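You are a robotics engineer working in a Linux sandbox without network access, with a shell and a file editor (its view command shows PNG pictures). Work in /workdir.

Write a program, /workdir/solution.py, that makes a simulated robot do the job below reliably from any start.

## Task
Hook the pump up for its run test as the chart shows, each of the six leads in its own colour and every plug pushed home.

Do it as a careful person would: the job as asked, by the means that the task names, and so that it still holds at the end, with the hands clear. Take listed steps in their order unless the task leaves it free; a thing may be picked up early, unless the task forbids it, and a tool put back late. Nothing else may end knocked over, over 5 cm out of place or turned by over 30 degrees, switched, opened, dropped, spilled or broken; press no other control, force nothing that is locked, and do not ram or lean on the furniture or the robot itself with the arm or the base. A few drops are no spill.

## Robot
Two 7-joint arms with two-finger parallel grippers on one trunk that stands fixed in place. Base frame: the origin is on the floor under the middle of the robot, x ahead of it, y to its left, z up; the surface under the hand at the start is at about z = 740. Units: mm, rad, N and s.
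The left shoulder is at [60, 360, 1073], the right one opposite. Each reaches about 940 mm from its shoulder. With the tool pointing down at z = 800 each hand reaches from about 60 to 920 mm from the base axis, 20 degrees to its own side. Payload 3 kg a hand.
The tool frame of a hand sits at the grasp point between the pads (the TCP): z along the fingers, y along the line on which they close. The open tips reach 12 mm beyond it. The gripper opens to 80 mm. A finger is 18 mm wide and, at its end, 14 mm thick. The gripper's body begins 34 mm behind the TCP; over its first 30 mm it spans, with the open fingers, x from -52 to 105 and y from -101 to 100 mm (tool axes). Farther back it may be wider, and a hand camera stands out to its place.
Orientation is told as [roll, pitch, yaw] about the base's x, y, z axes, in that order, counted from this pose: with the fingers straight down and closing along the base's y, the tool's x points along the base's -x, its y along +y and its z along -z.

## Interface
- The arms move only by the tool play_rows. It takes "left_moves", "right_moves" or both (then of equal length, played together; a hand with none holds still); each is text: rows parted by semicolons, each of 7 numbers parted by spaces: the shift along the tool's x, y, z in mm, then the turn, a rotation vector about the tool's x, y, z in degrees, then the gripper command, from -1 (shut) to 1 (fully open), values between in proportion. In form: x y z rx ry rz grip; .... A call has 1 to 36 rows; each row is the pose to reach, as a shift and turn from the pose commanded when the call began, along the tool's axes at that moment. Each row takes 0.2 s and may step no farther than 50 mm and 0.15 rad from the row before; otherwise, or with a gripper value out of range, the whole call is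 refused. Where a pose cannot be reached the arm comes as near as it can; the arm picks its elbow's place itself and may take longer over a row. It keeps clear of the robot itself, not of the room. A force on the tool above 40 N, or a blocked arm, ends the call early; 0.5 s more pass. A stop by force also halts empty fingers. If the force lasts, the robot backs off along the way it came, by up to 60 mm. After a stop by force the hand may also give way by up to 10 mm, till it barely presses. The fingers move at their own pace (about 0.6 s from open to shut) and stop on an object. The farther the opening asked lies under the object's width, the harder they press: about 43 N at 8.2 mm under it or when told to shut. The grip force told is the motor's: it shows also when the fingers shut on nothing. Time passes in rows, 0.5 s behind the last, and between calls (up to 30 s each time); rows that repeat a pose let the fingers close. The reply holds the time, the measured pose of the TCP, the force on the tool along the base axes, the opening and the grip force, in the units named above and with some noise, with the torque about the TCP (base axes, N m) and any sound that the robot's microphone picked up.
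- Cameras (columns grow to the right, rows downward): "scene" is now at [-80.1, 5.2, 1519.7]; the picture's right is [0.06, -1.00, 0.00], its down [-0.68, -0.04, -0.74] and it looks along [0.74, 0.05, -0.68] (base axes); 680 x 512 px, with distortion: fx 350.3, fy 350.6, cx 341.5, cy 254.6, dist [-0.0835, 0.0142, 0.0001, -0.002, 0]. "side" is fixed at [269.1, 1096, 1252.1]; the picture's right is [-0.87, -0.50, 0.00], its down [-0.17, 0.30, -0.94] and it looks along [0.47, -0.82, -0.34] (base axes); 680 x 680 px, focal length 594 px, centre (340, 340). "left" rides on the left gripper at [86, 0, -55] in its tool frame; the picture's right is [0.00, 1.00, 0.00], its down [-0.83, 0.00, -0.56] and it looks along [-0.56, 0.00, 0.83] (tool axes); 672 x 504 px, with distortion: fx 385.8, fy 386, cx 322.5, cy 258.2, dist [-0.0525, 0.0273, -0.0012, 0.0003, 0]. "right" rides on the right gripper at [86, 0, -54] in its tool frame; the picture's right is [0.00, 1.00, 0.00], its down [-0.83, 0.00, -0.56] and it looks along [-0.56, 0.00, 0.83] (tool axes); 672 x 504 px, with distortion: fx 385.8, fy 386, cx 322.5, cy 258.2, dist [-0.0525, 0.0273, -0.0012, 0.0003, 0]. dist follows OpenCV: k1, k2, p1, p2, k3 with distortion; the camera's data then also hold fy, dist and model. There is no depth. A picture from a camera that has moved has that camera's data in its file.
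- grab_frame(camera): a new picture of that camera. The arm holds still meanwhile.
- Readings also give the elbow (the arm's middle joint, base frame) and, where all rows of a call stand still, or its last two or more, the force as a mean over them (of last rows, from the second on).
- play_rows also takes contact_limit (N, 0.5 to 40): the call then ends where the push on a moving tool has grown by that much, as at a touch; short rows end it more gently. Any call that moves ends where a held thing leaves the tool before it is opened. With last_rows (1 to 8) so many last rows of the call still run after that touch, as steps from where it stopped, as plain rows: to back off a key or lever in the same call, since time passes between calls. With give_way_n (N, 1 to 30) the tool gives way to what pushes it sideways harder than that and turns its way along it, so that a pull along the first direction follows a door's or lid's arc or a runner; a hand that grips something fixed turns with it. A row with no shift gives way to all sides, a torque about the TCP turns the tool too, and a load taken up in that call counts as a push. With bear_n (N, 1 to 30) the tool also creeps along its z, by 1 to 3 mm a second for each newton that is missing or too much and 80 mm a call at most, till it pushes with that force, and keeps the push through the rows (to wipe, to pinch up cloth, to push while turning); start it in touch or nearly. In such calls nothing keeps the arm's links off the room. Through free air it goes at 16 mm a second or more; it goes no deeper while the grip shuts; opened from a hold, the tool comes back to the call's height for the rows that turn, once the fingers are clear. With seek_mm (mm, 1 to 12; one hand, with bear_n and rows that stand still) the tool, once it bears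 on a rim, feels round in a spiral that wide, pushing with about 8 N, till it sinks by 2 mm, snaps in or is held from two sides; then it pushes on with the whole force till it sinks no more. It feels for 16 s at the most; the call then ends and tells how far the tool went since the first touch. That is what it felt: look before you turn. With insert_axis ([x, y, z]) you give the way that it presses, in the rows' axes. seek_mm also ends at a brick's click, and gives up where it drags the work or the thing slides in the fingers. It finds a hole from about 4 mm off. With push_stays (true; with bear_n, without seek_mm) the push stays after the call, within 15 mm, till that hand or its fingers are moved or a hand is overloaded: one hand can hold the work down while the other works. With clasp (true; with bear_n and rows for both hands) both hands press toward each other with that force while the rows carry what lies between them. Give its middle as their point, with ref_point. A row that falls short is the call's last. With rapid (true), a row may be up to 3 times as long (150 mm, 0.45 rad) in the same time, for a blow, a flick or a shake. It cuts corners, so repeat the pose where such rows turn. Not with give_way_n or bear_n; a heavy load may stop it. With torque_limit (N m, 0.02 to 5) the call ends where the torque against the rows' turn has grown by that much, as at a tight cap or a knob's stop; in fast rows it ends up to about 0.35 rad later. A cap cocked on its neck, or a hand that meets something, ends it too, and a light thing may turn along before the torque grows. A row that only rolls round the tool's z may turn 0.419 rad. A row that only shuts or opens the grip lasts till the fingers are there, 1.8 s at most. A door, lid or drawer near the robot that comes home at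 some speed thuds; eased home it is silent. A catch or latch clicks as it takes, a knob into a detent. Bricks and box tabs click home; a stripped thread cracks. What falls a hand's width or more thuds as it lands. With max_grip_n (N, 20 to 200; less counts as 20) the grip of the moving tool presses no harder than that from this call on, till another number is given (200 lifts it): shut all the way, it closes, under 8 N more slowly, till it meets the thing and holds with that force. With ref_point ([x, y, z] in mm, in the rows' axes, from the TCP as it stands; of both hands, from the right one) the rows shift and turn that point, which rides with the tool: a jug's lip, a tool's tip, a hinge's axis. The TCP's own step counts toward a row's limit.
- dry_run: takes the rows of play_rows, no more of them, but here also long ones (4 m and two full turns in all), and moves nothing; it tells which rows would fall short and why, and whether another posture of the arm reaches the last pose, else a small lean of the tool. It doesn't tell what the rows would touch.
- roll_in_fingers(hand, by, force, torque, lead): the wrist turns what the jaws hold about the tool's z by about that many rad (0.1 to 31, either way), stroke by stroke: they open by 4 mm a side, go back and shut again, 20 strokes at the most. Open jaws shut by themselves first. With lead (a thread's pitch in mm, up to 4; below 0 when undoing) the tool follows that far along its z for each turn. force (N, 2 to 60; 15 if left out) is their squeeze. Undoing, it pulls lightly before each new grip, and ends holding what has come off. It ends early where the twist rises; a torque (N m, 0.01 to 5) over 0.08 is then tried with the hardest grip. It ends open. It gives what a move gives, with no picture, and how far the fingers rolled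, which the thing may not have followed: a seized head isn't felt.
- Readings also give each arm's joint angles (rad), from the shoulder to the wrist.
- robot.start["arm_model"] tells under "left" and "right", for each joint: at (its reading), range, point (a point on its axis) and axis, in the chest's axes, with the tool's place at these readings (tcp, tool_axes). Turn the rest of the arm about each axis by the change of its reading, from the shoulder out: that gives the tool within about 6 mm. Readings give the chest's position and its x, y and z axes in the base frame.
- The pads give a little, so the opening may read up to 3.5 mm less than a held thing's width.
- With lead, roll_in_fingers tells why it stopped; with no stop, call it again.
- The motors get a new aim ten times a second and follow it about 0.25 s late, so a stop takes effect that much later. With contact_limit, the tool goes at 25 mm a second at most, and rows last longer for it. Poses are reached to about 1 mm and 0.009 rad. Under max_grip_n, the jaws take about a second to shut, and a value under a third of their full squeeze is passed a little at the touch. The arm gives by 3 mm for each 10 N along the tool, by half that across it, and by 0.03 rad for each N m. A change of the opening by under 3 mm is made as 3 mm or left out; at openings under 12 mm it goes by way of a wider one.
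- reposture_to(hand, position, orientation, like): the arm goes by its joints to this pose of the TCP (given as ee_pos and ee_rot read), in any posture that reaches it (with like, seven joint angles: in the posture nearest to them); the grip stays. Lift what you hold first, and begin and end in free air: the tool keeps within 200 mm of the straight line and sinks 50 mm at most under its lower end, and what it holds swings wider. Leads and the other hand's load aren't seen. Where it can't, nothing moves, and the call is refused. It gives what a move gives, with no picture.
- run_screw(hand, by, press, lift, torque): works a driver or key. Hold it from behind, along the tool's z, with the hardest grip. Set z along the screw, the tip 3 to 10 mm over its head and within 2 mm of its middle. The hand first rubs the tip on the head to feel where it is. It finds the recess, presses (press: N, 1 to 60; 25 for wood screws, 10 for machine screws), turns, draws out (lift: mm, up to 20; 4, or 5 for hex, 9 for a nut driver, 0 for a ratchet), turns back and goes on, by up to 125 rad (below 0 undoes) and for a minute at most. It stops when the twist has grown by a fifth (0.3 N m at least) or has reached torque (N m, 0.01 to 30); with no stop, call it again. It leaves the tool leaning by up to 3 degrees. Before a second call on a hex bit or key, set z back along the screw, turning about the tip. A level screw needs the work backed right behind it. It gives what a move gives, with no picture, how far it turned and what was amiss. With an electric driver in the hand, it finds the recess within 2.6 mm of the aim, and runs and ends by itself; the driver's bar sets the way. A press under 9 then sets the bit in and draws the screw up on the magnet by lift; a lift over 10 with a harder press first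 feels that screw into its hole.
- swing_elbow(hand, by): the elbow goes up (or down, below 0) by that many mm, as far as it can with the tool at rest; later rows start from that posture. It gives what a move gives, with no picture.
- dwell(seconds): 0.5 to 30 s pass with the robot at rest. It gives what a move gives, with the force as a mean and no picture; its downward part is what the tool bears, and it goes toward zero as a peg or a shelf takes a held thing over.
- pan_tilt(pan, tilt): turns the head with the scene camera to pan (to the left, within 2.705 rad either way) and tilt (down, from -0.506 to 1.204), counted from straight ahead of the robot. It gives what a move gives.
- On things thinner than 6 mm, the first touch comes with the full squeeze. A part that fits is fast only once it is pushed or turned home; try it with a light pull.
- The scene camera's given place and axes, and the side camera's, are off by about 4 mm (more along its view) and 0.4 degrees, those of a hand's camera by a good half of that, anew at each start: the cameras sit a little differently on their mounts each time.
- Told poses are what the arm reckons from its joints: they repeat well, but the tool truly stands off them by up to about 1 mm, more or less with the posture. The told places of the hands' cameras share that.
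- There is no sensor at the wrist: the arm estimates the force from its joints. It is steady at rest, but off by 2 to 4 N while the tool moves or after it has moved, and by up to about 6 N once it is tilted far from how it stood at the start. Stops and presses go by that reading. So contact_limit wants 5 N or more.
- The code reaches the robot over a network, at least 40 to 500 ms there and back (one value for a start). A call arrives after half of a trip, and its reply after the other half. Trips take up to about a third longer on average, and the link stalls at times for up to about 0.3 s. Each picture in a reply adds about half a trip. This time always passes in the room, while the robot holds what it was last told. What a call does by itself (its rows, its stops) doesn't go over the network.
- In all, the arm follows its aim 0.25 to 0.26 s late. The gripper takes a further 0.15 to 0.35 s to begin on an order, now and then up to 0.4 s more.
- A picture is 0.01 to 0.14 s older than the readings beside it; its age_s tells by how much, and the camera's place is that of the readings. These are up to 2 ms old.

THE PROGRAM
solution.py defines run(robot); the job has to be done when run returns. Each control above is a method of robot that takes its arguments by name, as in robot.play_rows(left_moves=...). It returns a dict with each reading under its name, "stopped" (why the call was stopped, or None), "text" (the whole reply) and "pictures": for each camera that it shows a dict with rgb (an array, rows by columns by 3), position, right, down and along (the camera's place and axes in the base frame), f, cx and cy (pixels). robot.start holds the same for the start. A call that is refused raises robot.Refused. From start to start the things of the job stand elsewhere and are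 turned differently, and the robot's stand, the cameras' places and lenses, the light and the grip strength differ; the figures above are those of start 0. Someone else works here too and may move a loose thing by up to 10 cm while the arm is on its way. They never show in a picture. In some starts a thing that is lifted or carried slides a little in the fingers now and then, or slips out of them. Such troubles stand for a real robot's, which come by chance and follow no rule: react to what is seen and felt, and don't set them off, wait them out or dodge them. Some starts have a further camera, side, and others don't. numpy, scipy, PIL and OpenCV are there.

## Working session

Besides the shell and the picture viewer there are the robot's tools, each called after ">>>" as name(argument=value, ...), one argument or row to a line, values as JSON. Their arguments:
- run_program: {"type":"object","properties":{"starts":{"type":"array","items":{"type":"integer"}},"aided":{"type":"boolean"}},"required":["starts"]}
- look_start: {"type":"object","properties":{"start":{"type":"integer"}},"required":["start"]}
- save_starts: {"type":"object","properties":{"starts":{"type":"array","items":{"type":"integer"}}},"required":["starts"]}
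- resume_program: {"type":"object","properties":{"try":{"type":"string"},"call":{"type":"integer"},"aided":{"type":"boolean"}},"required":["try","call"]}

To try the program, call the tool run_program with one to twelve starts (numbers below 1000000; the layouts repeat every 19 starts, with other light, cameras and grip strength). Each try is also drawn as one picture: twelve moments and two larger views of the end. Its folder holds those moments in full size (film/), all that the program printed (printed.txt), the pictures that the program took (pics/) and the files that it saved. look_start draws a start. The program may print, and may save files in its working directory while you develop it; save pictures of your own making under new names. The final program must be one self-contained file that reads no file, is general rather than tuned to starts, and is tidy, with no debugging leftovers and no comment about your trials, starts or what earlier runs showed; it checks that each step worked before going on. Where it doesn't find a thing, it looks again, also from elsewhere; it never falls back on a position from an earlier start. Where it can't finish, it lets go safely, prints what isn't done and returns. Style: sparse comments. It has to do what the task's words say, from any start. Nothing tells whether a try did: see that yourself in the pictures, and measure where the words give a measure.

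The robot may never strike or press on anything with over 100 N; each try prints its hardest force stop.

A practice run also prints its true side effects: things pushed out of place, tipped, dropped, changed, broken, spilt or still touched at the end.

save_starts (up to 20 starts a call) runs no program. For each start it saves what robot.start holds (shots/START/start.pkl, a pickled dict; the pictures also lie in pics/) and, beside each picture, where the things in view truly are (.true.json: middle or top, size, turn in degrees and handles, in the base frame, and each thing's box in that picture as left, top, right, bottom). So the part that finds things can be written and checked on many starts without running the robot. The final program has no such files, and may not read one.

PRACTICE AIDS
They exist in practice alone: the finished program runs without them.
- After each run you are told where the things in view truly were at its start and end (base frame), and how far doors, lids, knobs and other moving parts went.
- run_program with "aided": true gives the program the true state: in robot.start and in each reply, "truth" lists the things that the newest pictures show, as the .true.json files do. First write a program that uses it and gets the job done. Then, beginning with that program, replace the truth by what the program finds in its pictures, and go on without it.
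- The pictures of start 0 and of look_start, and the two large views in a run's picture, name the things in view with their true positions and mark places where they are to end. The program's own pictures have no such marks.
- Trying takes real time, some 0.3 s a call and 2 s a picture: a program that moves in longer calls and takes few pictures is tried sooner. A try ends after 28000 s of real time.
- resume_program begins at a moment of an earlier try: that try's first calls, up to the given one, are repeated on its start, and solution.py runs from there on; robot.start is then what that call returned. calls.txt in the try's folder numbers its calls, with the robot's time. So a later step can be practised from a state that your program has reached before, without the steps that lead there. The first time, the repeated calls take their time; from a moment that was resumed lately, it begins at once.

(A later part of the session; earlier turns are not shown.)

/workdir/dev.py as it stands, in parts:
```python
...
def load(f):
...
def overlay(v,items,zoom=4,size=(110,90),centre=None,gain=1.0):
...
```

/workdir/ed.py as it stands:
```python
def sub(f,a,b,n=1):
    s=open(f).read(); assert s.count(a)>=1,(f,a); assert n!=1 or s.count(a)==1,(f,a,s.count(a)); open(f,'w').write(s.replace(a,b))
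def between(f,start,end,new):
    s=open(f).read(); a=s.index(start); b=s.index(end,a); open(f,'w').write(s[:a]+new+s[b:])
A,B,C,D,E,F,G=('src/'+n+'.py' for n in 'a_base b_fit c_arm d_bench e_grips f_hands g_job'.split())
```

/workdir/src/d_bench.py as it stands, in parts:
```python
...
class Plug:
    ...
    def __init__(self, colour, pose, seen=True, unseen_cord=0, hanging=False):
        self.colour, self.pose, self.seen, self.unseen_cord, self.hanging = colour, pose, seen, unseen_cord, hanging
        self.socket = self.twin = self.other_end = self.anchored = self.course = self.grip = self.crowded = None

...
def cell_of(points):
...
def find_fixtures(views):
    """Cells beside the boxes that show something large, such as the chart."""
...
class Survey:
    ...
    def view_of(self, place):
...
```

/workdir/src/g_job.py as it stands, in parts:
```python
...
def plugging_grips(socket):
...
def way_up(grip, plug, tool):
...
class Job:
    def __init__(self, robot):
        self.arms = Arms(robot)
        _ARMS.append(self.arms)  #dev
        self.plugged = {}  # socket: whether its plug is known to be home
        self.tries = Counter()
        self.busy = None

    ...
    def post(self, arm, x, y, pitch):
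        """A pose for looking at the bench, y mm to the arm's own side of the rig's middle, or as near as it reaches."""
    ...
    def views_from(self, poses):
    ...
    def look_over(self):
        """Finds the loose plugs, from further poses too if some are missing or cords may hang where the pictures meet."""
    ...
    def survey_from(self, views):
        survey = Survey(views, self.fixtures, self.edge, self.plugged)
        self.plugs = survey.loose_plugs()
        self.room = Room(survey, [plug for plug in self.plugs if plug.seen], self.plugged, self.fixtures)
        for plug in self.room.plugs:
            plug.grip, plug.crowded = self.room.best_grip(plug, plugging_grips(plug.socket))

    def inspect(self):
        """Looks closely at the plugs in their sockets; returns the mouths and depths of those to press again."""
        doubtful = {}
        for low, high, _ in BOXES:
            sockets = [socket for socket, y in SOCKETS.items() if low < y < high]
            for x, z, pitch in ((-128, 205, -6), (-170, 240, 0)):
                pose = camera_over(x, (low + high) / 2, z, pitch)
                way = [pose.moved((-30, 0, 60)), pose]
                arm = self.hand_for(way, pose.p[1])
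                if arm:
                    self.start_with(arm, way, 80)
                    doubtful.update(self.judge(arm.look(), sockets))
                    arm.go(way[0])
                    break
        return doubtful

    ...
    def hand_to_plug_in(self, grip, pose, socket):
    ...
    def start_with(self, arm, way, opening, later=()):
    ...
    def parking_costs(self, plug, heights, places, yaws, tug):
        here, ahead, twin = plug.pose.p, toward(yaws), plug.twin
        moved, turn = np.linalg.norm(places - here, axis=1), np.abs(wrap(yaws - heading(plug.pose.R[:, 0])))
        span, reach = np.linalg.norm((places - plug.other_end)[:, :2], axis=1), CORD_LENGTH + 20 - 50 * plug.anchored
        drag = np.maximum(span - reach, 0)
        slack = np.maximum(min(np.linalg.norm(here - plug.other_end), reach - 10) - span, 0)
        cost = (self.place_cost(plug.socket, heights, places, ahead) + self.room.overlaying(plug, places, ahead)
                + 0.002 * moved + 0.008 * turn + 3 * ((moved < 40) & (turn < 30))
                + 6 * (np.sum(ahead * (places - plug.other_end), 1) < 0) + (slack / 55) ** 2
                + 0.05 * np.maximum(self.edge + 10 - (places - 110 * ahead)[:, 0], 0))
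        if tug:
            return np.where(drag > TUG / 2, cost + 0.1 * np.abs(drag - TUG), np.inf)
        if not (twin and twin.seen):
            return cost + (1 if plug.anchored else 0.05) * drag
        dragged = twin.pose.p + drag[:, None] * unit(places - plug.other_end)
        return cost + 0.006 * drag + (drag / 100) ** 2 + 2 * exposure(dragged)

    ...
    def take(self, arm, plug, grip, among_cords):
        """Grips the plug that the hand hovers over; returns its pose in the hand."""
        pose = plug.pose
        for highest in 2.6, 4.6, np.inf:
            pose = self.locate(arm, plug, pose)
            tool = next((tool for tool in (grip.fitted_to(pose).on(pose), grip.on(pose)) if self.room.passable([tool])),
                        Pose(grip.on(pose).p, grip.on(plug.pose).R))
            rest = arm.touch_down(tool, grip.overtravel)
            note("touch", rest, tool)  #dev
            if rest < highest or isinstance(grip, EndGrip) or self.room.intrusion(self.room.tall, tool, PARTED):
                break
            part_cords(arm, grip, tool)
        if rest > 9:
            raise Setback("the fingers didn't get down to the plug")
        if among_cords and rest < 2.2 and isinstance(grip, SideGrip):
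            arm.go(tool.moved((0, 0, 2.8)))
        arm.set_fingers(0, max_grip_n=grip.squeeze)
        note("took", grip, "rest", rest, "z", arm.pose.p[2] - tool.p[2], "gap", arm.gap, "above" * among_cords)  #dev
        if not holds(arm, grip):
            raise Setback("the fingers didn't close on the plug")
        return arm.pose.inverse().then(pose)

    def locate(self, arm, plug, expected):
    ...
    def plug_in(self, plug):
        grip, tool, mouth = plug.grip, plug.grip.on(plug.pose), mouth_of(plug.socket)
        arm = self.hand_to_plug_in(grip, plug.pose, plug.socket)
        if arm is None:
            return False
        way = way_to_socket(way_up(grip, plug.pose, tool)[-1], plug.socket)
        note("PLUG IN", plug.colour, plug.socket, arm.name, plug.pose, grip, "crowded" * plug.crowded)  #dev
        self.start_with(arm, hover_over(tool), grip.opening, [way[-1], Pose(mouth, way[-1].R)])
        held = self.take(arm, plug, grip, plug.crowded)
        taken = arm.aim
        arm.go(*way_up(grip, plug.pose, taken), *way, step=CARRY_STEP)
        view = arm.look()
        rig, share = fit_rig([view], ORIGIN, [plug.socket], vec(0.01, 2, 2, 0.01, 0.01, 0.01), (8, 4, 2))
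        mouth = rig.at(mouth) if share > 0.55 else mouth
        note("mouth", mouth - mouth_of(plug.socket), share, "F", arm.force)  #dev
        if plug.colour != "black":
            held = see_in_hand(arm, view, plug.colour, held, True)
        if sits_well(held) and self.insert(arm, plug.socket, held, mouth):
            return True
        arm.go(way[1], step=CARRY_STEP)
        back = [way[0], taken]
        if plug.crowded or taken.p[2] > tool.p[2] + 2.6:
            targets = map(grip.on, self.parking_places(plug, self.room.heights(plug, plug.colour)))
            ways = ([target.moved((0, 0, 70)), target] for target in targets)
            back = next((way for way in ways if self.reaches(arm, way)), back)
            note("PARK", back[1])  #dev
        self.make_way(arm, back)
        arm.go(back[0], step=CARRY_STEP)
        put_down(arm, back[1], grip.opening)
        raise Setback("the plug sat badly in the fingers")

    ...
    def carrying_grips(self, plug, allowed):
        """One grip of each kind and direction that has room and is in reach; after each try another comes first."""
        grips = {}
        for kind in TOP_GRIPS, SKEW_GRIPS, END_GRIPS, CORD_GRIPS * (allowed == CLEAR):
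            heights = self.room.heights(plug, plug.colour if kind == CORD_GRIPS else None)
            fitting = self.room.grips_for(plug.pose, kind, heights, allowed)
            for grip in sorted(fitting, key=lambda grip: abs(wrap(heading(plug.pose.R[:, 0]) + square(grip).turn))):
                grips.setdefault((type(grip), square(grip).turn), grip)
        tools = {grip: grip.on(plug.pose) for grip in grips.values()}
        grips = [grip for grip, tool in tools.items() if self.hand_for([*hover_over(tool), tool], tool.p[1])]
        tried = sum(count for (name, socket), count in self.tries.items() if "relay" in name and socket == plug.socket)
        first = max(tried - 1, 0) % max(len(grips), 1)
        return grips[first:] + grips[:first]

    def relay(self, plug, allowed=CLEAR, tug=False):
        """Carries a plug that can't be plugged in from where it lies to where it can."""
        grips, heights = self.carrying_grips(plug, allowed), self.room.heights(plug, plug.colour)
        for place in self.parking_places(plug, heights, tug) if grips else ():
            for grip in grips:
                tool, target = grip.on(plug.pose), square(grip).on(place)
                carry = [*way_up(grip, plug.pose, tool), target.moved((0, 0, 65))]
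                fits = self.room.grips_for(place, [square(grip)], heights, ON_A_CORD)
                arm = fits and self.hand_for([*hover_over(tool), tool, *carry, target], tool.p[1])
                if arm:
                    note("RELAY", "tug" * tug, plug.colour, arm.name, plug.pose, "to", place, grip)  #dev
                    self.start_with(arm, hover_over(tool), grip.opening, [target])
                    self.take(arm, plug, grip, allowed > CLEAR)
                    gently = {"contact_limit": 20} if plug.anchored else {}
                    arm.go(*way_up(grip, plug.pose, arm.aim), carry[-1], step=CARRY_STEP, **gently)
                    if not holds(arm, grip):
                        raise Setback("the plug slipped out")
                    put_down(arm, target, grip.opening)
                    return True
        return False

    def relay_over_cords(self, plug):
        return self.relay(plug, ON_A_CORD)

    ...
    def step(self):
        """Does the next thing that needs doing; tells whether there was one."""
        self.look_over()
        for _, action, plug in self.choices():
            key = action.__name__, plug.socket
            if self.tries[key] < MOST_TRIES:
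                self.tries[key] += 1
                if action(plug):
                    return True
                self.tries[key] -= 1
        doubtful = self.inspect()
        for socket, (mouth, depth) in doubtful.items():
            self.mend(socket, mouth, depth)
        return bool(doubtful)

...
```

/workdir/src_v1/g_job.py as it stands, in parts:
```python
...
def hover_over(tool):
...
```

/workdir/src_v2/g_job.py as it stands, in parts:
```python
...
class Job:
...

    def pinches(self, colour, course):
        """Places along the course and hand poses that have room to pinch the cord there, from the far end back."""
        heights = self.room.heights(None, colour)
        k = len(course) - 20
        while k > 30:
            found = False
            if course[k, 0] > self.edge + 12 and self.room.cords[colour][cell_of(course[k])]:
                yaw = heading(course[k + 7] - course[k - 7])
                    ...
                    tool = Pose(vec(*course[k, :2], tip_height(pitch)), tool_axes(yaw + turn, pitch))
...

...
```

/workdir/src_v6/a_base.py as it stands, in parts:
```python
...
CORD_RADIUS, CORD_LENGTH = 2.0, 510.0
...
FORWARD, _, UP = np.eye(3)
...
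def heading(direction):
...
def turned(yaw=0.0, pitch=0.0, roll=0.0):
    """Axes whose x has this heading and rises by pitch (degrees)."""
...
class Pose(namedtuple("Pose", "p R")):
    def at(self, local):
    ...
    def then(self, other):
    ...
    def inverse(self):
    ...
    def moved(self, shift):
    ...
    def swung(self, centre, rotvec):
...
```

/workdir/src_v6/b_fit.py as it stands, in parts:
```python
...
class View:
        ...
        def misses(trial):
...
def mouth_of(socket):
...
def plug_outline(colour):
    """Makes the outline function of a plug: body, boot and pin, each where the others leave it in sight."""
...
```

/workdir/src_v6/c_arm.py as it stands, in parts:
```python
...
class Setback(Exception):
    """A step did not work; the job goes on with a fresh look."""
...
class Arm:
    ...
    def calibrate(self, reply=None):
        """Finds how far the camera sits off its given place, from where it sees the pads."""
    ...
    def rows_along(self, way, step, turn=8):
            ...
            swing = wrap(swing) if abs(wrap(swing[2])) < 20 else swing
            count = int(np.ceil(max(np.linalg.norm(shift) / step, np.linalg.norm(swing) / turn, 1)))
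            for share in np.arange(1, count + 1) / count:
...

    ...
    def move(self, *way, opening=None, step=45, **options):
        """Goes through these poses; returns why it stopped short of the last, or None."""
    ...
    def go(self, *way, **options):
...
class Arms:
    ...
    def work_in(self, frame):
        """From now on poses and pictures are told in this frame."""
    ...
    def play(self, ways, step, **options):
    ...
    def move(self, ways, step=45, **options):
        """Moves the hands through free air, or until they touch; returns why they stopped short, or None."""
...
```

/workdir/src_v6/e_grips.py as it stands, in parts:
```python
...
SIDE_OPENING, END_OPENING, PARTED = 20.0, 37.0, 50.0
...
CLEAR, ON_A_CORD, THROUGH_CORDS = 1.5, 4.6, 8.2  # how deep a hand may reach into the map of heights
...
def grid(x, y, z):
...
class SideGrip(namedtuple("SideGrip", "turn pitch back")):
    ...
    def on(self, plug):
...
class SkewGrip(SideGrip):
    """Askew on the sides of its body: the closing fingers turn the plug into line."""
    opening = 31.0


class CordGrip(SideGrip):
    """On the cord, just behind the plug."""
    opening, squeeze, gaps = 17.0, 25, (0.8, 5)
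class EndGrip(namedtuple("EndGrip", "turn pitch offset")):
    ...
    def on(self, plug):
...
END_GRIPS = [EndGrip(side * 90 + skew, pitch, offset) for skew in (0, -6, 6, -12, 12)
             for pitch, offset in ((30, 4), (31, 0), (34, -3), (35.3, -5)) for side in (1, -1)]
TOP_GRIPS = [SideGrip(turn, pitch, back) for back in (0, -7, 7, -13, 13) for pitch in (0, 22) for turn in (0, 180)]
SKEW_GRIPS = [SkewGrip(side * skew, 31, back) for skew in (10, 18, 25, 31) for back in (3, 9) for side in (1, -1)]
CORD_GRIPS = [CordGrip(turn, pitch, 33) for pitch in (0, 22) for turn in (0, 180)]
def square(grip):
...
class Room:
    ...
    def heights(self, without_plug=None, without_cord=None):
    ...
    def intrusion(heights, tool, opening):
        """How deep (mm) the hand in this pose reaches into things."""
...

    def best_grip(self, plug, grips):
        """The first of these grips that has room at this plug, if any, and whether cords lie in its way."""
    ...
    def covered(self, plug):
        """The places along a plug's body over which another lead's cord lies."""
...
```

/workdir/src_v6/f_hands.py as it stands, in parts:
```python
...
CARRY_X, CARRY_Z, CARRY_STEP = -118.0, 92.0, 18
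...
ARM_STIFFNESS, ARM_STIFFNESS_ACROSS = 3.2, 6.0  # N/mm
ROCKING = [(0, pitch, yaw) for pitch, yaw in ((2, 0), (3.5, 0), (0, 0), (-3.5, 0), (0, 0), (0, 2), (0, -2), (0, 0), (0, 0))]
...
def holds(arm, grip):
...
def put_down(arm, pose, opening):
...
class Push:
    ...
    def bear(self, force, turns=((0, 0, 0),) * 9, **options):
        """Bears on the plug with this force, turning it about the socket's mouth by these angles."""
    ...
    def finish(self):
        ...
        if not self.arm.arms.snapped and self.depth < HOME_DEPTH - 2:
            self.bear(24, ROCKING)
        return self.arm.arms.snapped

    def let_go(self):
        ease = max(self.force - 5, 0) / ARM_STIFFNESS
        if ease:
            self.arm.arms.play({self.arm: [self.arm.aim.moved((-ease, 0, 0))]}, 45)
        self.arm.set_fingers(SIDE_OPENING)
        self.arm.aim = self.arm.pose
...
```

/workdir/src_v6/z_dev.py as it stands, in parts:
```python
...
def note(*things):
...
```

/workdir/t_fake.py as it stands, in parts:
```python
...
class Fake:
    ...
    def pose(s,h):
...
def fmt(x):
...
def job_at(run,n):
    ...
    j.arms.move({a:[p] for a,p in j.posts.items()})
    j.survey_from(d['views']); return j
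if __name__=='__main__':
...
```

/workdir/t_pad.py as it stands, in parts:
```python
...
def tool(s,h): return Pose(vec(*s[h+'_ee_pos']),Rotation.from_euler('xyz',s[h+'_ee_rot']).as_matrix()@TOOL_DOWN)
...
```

```bash
cd /workdir; cat > e7.py <<'E'
from ed import *
sub(C,"            count = int(np.ceil(max(np.linalg.norm(shift) / step, np.linalg.norm(swing) / turn, 1)))",
"            angle = np.linalg.norm(swing) + 0.6 * min(abs(swing[0]), abs(swing[2]))\n            count = int(np.ceil(max(np.linalg.norm(shift) / step, angle / turn, 1)))")
sub(G,'''        for plug in self.room.plugs:
            plug.grip, plug.crowded = self.room.best_grip(plug, plugging_grips(plug.socket))
''','''
    def plan_grips(self):
        """Finds the plugs that could be plugged in from where they lie, and the hand for each."""
        for plug in self.room.plugs:
            grip, plug.crowded = self.room.best_grip(plug, plugging_grips(plug.socket))
            plug.arm = grip and self.hand_to_plug_in(grip, plug.pose, plug.socket)
            plug.grip = plug.arm and grip
''')
sub(G,"        self.look_over()\n","        self.look_over()\n        self.plan_grips()\n")
sub(G,'''        grip, tool, mouth = plug.grip, plug.grip.on(plug.pose), mouth_of(plug.socket)
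        arm = self.hand_to_plug_in(grip, plug.pose, plug.socket)
        if arm is None:
            return False
''','''        arm, grip, tool, mouth = plug.arm, plug.grip, plug.grip.on(plug.pose), mouth_of(plug.socket)
''')
sub(D,"        self.socket = self.twin = self.other_end = self.anchored = self.course = self.grip = self.crowded = None",
      "        self.socket = self.twin = self.other_end = self.anchored = self.course = None\n        self.arm = self.grip = self.crowded = None")
sub(F,'''            self.bear(24, ROCKING)
        return self.arm.arms.snapped

    def let_go(self):
        ease = max(self.force - 5, 0) / ARM_STIFFNESS
        if ease:
            self.arm.arms.play({self.arm: [self.arm.aim.moved((-ease, 0, 0))]}, 45)
''','''            self.ease(14)
            self.bear(20, ROCKING)
        return self.arm.arms.snapped

    def ease(self, force):
        if self.force > force:
            self.arm.arms.play({self.arm: [self.arm.aim.moved(((force - self.force) / ARM_STIFFNESS, 0, 0))]}, 45)

    def let_go(self):
        self.ease(5)
''')
E
python3 e7.py; sed -i "s/j.survey_from(d\['views'\]); return j/j.survey_from(d['views']); j.plan_grips(); return j/" t_fake.py; for n in 12 18 67 71 73; do echo "-- $n"; python3 t_fake.py 023_start29 $n 4 | cut -c1-170 | grep -v -E "^(survey|choices)"; done; cat x7.py | head -30
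```

```text
-- 12
0.0 relay white [-100.0, 357.0, 6.0][94.8, -0.0] capacitor C2
    RELAY  white left [-100.0, 357.0, 6.0][94.8, -0.0] to [-153.0, 372.0, 6.0][55.0, -0.0] SideGrip(turn=180, pitch=0, back=0)
    -> began 0.3s dry 6
1.0 relay red [-20.0, 144.0, 6.0][59.8, 0.0] tester L
    -> False 0.1s dry 0
2.0 relay_over_cords white [-100.0, 357.0, 6.0][94.8, -0.0] capacitor C2
    RELAY  white left [-100.0, 357.0, 6.0][94.8, -0.0] to [-153.0, 372.0, 6.0][55.0, -0.0] SideGrip(turn=0, pitch=0, back=0)
    -> began 0.3s dry 6
3.0 tug white [-100.0, 357.0, 6.0][94.8, -0.0] capacitor C2
    RELAY tug white right [-128.0, -180.0, 6.0][-91.5, -0.0] to [-117.0, -288.0, 6.0][-84.0, -0.0] SideGrip(turn=180, pitch=22, back=0)
    -> began 0.3s dry 5
-- 18
0.0 relay white [-100.0, 357.0, 6.0][94.9, -0.0] capacitor C2
    RELAY  white left [-100.0, 357.0, 6.0][94.9, -0.0] to [-153.0, 372.0, 6.0][55.0, -0.0] SideGrip(turn=180, pitch=0, back=0)
    -> began 0.3s dry 6
2.0 relay_over_cords white [-100.0, 357.0, 6.0][94.9, -0.0] capacitor C2
    RELAY  white left [-100.0, 357.0, 6.0][94.9, -0.0] to [-153.0, 372.0, 6.0][55.0, -0.0] SideGrip(turn=0, pitch=0, back=0)
    -> began 0.3s dry 6
3.0 tug white [-100.0, 357.0, 6.0][94.9, -0.0] capacitor C2
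    RELAY tug white right [-150.0, -175.0, 6.0][-107.9, -0.0] to [-117.0, -288.0, 6.0][-84.0, -0.0] EndGrip(turn=90, pitch=30, offset=4)
    -> began 0.2s dry 3
3.5 lift_out white [-100.0, 357.0, 6.0][94.9, -0.0] capacitor C2
    LIFT white left pinch [-94.0, 317.0, 14.0][97.0, -22.0] 486 of 502 + 0 to [-153.0, 372.0, 6.0][55.0, -0.0] via [-94.0, 317.0, 54.0][97.0, -22.0] [-94.0, 317.0, 87.0][
    -> began 0.3s dry 5
-- 67
11.3 relay_over_cords white [-152.0, -166.0, 6.0][-133.3, 0.0] pump Z1
    RELAY  white right [-152.0, -166.0, 6.0][-133.3, 0.0] to [-165.0, -324.0, 6.0][-84.0, -0.0] EndGrip(turn=90, pitch=30, offset=4)
    -> began 0.3s dry 7
11.4 relay white [-152.0, -166.0, 6.0][-133.3, 0.0] pump Z1
    RELAY  white right [-152.0, -166.0, 6.0][-133.3, 0.0] to [-165.0, -324.0, 6.0][-84.0, -0.0] EndGrip(turn=90, pitch=30, offset=4)
    -> began 0.2s dry 4
12.3 tug white [-152.0, -166.0, 6.0][-133.3, 0.0] pump Z1
    -> False 0.0s dry 0
12.8 lift_out white [-152.0, -166.0, 6.0][-133.3, 0.0] pump Z1
    LIFT white right pinch [-98.0, -88.0, 14.0][-144.6, -20.0] 117 of 188 + 0 to [-183.0, -300.0, 6.0][-84.0, -0.0] via [-98.0, -88.0, 54.0][-144.6, -20.0] [-86.0, -74.0,
    -> began 0.4s dry 5
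-- 71
12.2 relay red [-153.0, 53.0, 6.0][136.9, -0.0] tester L
    RELAY  red left [-153.0, 53.0, 6.0][136.9, -0.0] to [-165.0, 324.0, 6.0][84.0, -0.0] EndGrip(turn=-90, pitch=30, offset=4)
    -> began 0.3s dry 6
12.5 relay white [-151.0, -245.0, 6.0][-112.3, 0.0] pump Z1
    RELAY  white right [-151.0, -245.0, 6.0][-112.3, 0.0] to [-165.0, -324.0, 6.0][-84.0, -0.0] EndGrip(turn=90, pitch=30, offset=4)
    -> began 0.3s dry 7
13.4 tug white [-151.0, -245.0, 6.0][-112.3, 0.0] pump Z1
    -> False 0.0s dry 0
13.6 lift_out red [-153.0, 53.0, 6.0][136.9, -0.0] tester L
    -> False 0.1s dry 0
-- 73
9.5 lift_out red [-116.0, -166.0, 4.0][83.5, -0.0] tester L
    -> False 0.0s dry 0
13.6 tug white [-154.0, -252.0, 6.0][-113.7, -0.0] pump Z1
    -> False 0.0s dry 0
14.1 lift_out white [-154.0, -252.0, 6.0][-113.7, -0.0] pump Z1
    LIFT white right pinch [-121.0, -183.0, 14.0][-86.5, -20.0] 223 of 274 + 0 to [-165.0, -324.0, 6.0][-84.0, -0.0] via [-121.0, -183.0, 54.0][-86.5, -20.0] [-121.0, -18
    -> began 0.3s dry 5
14.5 haul_out red [-116.0, -166.0, 4.0][83.5, -0.0] tester L
    -> False 0.1s dry 0


def run(robot):
    robot = Spy(robot)
    arms = Arms(robot); _ARMS.append(arms)
    arms.work_in(Pose(vec(784.1, 0.2, 740.3), turned(-0.2)))
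    arm = arms.both[1]; arm.opening = 36
    def show(tag, pic=True):
        print(tag, arm.pose.p.round(), arm.angles(arm.pose).round(), arm.force.round(1), arm.gap, [l for l in arms.readings["text"].split("\n") if l.startswith("heard")], (arms.readings["stopped"] or "")[:80])
        if pic: robot.grab_frame(camera="right")
    show("start")
    arm.opening = 50
    pose = arm.pose.moved((10, 0, -15))
    arm.move(pose); show("slack")
    turn = Rotation.align_vectors([unit(vec(1.4, 0, -1))], [pose.R[:, 2]])[0].as_rotvec()
    pose = pose.swung(pose.p, turn)
    arm.move(pose, contact_limit=20); show("tilt")
    arm.move(pose.moved((-20, 0, 30)), contact_limit=14); show("draw")
    arm.move(pose.moved((-60, 0, 100)), contact_limit=14); show("draw")
    arm.move(arm.aim.moved((-30, 0, 140)), contact_limit=14); show("rise")
```

```bash
cd /workdir; cat > t_why.py <<'E'
from t_fake import *
from t_pred import px
run=sys.argv[1]; ims=[]
for n in map(int,sys.argv[2].split(',')):
  j=job_at(run,n)
  for p in j.room.plugs:
    if len(sys.argv)>3 and p.colour not in sys.argv[3]: continue
    H=j.room.heights(p)
    def I(gs): return ' '.join(f'{j.room.intrusion(H,g.on(p.pose),g.opening):.1f}' for g in gs)
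    print(n,p.colour,fmt(p.pose),'cov',sorted(map(int,j.room.covered(p)))[::4],'plug',I(plugging_grips(p.socket)),'| top',I(TOP_GRIPS),'| end',I(END_GRIPS[:8]), '| grip',p.grip)
    v=j.room.survey.view_of(p.pose.p)
    ims.append(overlay(v,[(p.pose,plug_outline(p.colour))],zoom=3,size=(130,110)))
cv2.imwrite('v/a.png',np.hstack(ims[:4]))
E
python3 t_why.py 023_start29 67,71 white,red
```

```text
67 red [-199.0, 24.0, 6.0][169.5, -0.0] cov [] plug 4.1 0.6 4.1 | top 0.0 0.0 0.0 0.0 0.0 0.0 0.0 0.0 4.0 4.0 0.4 0.7 0.0 0.0 0.0 0.0 4.0 4.0 4.1 2.2 | end 0.0 0.0 0.0 0.0 2.0 2.0 3.4 2.2 | grip None
67 white [-152.0, -166.0, 6.0][-133.3, 0.0] cov [] plug 4.1 4.1 | top 4.0 4.0 4.1 4.1 4.0 4.0 4.1 4.1 4.0 4.0 4.1 4.1 4.0 4.0 4.1 2.2 4.0 4.0 4.1 4.1 | end 0.0 0.6 0.0 7.0 2.0 36.8 3.4 41.2 | grip None
71 red [-153.0, 53.0, 6.0][136.9, -0.0] cov [] plug 4.1 4.1 4.1 | top 4.0 4.0 8.0 2.2 4.0 4.0 0.0 0.0 4.0 4.0 4.1 4.1 0.0 0.0 0.0 0.0 4.0 4.0 4.1 4.1 | end 0.0 0.0 23.8 0.0 32.8 2.0 41.2 3.4 | grip None
71 white [-151.0, -245.0, 6.0][-112.3, 0.0] cov [] plug 0.0 0.0 | top 0.0 0.0 0.0 0.0 0.0 0.0 6.4 0.0 4.0 4.0 0.0 1.3 0.0 0.0 6.4 0.0 8.0 4.0 4.4 3.2 | end 0.0 29.7 0.0 33.7 2.0 41.3 2.2 34.7 | grip None
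```

View /workdir/v/a.png

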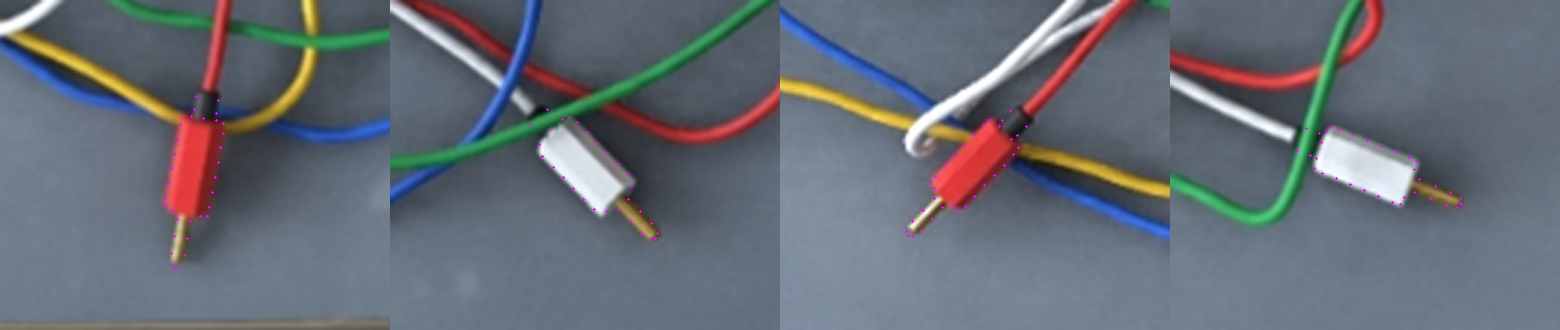

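```bash
cd /workdir; cat > e8.py <<'E'
from ed import *
sub(E,'''    """Askew on the sides of its body: the closing fingers turn the plug into line."""
    opening = 31.0
''','''    """Askew on the sides of its body: the closing fingers turn the plug into line."""

    @property
    def opening(self):
        return SIDE_OPENING + 2 + 0.3 * abs(self.turn)
''')
between(E,"    def best_grip(self, plug, grips):","    def pinches(",'''    def fitting_grips(self, plug, grips):
        """Those of these grips that have room at this plug, each with whether cords lie in its way."""
        heights = self.heights(plug)
        depths = {grip: self.intrusion(heights, grip.on(plug.pose), grip.opening) for grip in grips}
        return sorted(((grip, depth >= CLEAR) for grip, depth in depths.items() if depth < ON_A_CORD), key=lambda pair: pair[1])

    def ends_crossed(self, plug):
        """Whether another lead's cord crosses the plug's boot or pin."""
        cells = cell_of(plug.pose.at(grid(np.r_[-26:-13, 14:25], (-7, 7), 0)))
        return any(cord[cells].sum() > 3 for colour, cord in self.cords.items() if colour not in (plug.colour, "black"))

''')
between(G,'''            grip, plug.crowded = self.room.best_grip''',"    def inspect(",'''            grips, yaw = plugging_grips(plug.socket), heading(plug.pose.R[:, 0])
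            if 103 < abs(yaw) < 145:
                grips = grips + [SkewGrip(-np.sign(yaw) * min(abs(yaw) - 95, 25), *grips[0][1:])]
            for grip, crowded in self.room.fitting_grips(plug, grips):
                plug.arm = self.hand_to_plug_in(grip, plug.pose, plug.socket)
                if plug.arm:
                    plug.grip, plug.crowded = grip, crowded
                    break

''')
sub(G,"        return arm.pose.inverse().then(pose)\n","        return arm.pose.inverse().then(pose.swung(tool.p, np.radians(grip.turn - square(grip).turn) * UP))\n")
sub(G,"targets = map(grip.on, self.parking_places","targets = map(square(grip).on, self.parking_places")
sub(G,"        for kind in TOP_GRIPS, SKEW_GRIPS, END_GRIPS, CORD_GRIPS * (allowed == CLEAR):",
      "        ends_free = allowed > CLEAR or not self.room.ends_crossed(plug)\n        for kind in TOP_GRIPS, SKEW_GRIPS, END_GRIPS * ends_free, CORD_GRIPS * (allowed == CLEAR):")
sub(G,"in reach; after each try another comes first","in reach; after each miss another comes first")
between(G,"        tried = sum(count for","        return grips[first:]","        first = self.misses[plug.socket] % max(len(grips), 1)\n")
sub(G,"        self.tries = Counter()\n","        self.tries, self.misses = Counter(), Counter()\n        self.leash = {}  # socket: how far from its other end a plug got before a cord held it back\n")
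sub(G,'''                if action(plug):
                    return True
''','''                try:
                    if action(plug):
                        return True
                except Setback:
                    self.misses[plug.socket] += 1
                    raise
''')
sub(G,"        span, reach = np.linalg.norm((places - plug.other_end)[:, :2], axis=1), CORD_LENGTH + 20 - 50 * plug.anchored\n",
      "        span = np.linalg.norm((places - plug.other_end)[:, :2], axis=1)\n        reach = self.leash.get(plug.socket, CORD_LENGTH + 20 - 50 * plug.anchored)\n")
between(G,"                    self.start_with(arm, hover_over(tool), grip.opening, [target])","                    return True\n        return False\n\n    def relay_over","                    self.carry(arm, plug, grip, target, allowed > CLEAR)\n")
sub(G,"    def relay_over_cords(",'''    def carry(self, arm, plug, grip, target, among_cords):
        self.start_with(arm, hover_over(grip.on(plug.pose)), grip.opening, [target])
        self.take(arm, plug, grip, among_cords)
        way = [*way_up(grip, plug.pose, arm.aim), target.moved((0, 0, 65))]
        if not plug.anchored:
            arm.go(*way, step=CARRY_STEP)
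        elif arm.move(*way, step=CARRY_STEP, contact_limit=20) and holds(arm, grip):
            self.leash[plug.socket] = np.linalg.norm(arm.pose.p - plug.other_end) - 20
            raise Setback("a cord went taut")
        if not holds(arm, grip):
            raise Setback("the plug slipped out")
        put_down(arm, target, grip.opening)

    def relay_over_cords(''')
E
python3 e8.py;  for n in 67 71 ; do echo "-- $n"; python3 t_fake.py 023_start29 $n 3 | cut -c1-170 | grep -v -E "^(survey|choices)"; done; sed -n '/def relay(/,/return False/p' src/g_job.py; grep -n "DONE\|] survey" runs/023_start29/log.txt | sed -n '24,34p' | cut -c1-80; grep frame runs/023_start29/log.txt
```

```text
-- 67
11.3 relay_over_cords white [-152.0, -166.0, 6.0][-133.3, 0.0] pump Z1
    RELAY  white right [-152.0, -166.0, 6.0][-133.3, 0.0] to [-165.0, -324.0, 6.0][-84.0, -0.0] SideGrip(turn=180, pitch=0, back=0)
    -> began 0.3s dry 7
11.4 relay white [-152.0, -166.0, 6.0][-133.3, 0.0] pump Z1
    -> False 0.0s dry 0
12.3 tug white [-152.0, -166.0, 6.0][-133.3, 0.0] pump Z1
    -> False 0.0s dry 0
-- 71
9.5 plug_in white [-151.0, -245.0, 6.0][-112.3, 0.0] pump Z1
    def relay(self, plug, allowed=CLEAR, tug=False):
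        """Carries a plug that can't be plugged in from where it lies to where it can."""
        grips, heights = self.carrying_grips(plug, allowed), self.room.heights(plug, plug.colour)
        for place in self.parking_places(plug, heights, tug) if grips else ():
            for grip in grips:
                tool, target = grip.on(plug.pose), square(grip).on(place)
                carry = [*way_up(grip, plug.pose, tool), target.moved((0, 0, 65))]
                fits = self.room.grips_for(place, [square(grip)], heights, ON_A_CORD)
                arm = fits and self.hand_for([*hover_over(tool), tool, *carry, target], tool.p[1])
                if arm:
                    note("RELAY", "tug" * tug, plug.colour, arm.name, plug.pose, "to", place, grip)  #dev
                    self.carry(arm, plug, grip, target, allowed > CLEAR)
                    return True
        return False
151:[671s c445] DONE tester COM True
152:[681s c453] survey 49 5 loose 6 in 5 views [[-0.134, 0.033], [0.412, 0.155]]
164:[720s c473] DONE tester PE True
165:[731s c481] survey 53 4 loose 7 in 5 views [[0.049, -0.162], [0.412, 0.147]]
180:[775s c507] DONE pump PE True
181:[785s c515] survey 57 4 loose 8 in 5 views [[0.037, -0.148], [0.314, 0.318]]
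192:[817s c533] DONE pump U1 True
193:[827s c541] survey 61 3 loose 9 in 5 views [[0.023, -0.134], [0.319, 0.312]]
199:[864s c568] survey 63 3 loose 9 in 5 views [[-0.023, -0.084], [0.332, 0.293]
210:[898s c587] DONE capacitor C2 True
211:[907s c595] survey 67 2 loose 10 in 5 views [[0.042, -0.155], [0.34, 0.276]]
[4s c6] frame [785.6, -0.6, 740.0][-0.4, 0.0, -0.0] edge -241.00 1Traceback (most recent call last):
  File "/workdir/t_fake.py", line 59, in <module>
    try: res=a(p)
             ~^^^
  File "<string>", line 1613, in plug_in
TypeError: can't multiply sequence by non-int of type 'numpy.bool'
```

```bash
cd /workdir; sed -i 's/return sorted(((grip, depth >= CLEAR) for/return sorted(((grip, bool(depth >= CLEAR)) for/' src/e_grips.py; python3 t_fake.py 023_start29 71 2 | cut -c1-170; cat > mkres.py <<'E'
"mkres.py RUN CALL -> x9.py that restores the program's state at that call"
import sys,re,pickle,glob
run,call=sys.argv[1],int(sys.argv[2]); L=open(f'runs/{run}/log.txt').read().split('\n')
n=[float(x) for x in re.findall(r'-?\d+\.\d+',[l for l in L if ' frame ' in l][0])]
k=[int(m.group(2)) for m in (re.match(r'\[\d+s c(\d+)\] survey (\d+)',l) for l in L) if m and int(m.group(1))>=call][0]
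d=pickle.load(open(glob.glob(f'runs/{run}/{k:03d}_*.pkl')[0],'rb'))
open('x9.py','w').write(f'''

def _set_up(self):
    arms = self.arms
    arms.work_in(Pose(vec{tuple(n[:3])}, turned({n[3]})))
    for arm in arms:
        arm.easy_joints = [0.15, -0.1, 0.08, 2.15, 0.0, 1.1, 0.2]
    self.posts = {{arm: self.post(arm, -190, 235, -15) for arm in arms}}
    self.views_from(self.posts)
    for arm in arms:
        arm.calibrate()
    front = self.views_from({{arm: self.post(arm, -345, 250, 0) for arm in arms}})
    self.edge, self.fixtures = {d['edge']}, find_fixtures(front + self.views_from(self.posts))
    self.plugged.update({ {s:bool(v) for s,v in d['plugged'].items()} })
    note("frame", arms.frame, "edge", self.edge)
Job.set_up = _set_up
''')
E
python3 mkres.py 023_start29 587; tail -5 x9.py; ./build.sh dev x9.py
```

```text
survey 1.0463881492614746
choices 0.0011174678802490234
9.5 plug_in white [-151.0, -245.0, 6.0][-112.3, 0.0] pump Z1
    PLUG IN white pump Z1 right [-151.0, -245.0, 6.0][-112.3, 0.0] SkewGrip(turn=np.float64(17.310174981358344), pitch=29, back=8) crowded
    -> began 0.0s dry 0
12.2 relay red [-153.0, 53.0, 6.0][136.9, -0.0] tester L
    RELAY  red left [-153.0, 53.0, 6.0][136.9, -0.0] to [-165.0, 324.0, 6.0][84.0, -0.0] SideGrip(turn=180, pitch=22, back=-7)
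    -> began 0.3s dry 6
    front = self.views_from({arm: self.post(arm, -345, 250, 0) for arm in arms})
    self.edge, self.fixtures = -241.0, find_fixtures(front + self.views_from(self.posts))
    self.plugged.update({'tester N': True, 'capacitor C1': True, 'tester AUX': True, 'pump U2': True, 'pump Z2': True, 'tester COM': True, 'tester PE': True, 'pump PE': True, 'pump U1': True, 'capacitor C2': True})
    note("frame", arms.frame, "edge", self.edge)
Job.set_up = _set_up
```

```bash
cd /workdir && ls && wc -l src/*.py solution.py && cat x9.py
```

```text
__pycache__
build.sh
chk.py
data
dev.py
dv.py
e1.py
e2.py
e3.py
e4.py
e5.py
e6.py
e7.py
e8.py
ed.py
fn.sh
lg.sh
lib0.py
mkres.py
mont.py
pics
runs
shots
solution.py
src
src_v1
src_v2
src_v3
src_v4
src_v5
src_v6
start0
t2.py
t_a.py
t_all.py
t_black.py
t_black2.py
t_close.py
t_crowd.py
t_data.py
t_fake.py
t_frame.py
t_full.py
t_held.py
t_heldall.py
t_ik.py
t_ik2.py
t_look.py
t_miss.py
t_pad.py
t_park.py
t_pred.py
t_pred2.py
t_push.py
t_rank.py
t_room.py
t_six.py
t_sv.py
t_terms.py
t_tilt.py
t_why.py
v
x1.py
x2.py
x3.py
x4.py
x5.py
x6.py
x7.py
x8.py
x9.py
   108 src/a_base.py
   302 src/b_fit.py
   203 src/c_arm.py
   281 src/d_bench.py
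   221 src/e_grips.py
   226 src/f_hands.py
   496 src/g_job.py
    45 src/z_dev.py
  1898 solution.py
  3780 total


def _set_up(self):
    arms = self.arms
    arms.work_in(Pose(vec(785.6, -0.6, 740.0), turned(-0.4)))
    for arm in arms:
        arm.easy_joints = [0.15, -0.1, 0.08, 2.15, 0.0, 1.1, 0.2]
    self.posts = {arm: self.post(arm, -190, 235, -15) for arm in arms}
    self.views_from(self.posts)
    for arm in arms:
        arm.calibrate()
    front = self.views_from({arm: self.post(arm, -345, 250, 0) for arm in arms})
    self.edge, self.fixtures = -241.0, find_fixtures(front + self.views_from(self.posts))
    self.plugged.update({'tester N': True, 'capacitor C1': True, 'tester AUX': True, 'pump U2': True, 'pump Z2': True, 'tester COM': True, 'tester PE': True, 'pump PE': True, 'pump U1': True, 'capacitor C2': True})
    note("frame", arms.frame, "edge", self.edge)
Job.set_up = _set_up
```

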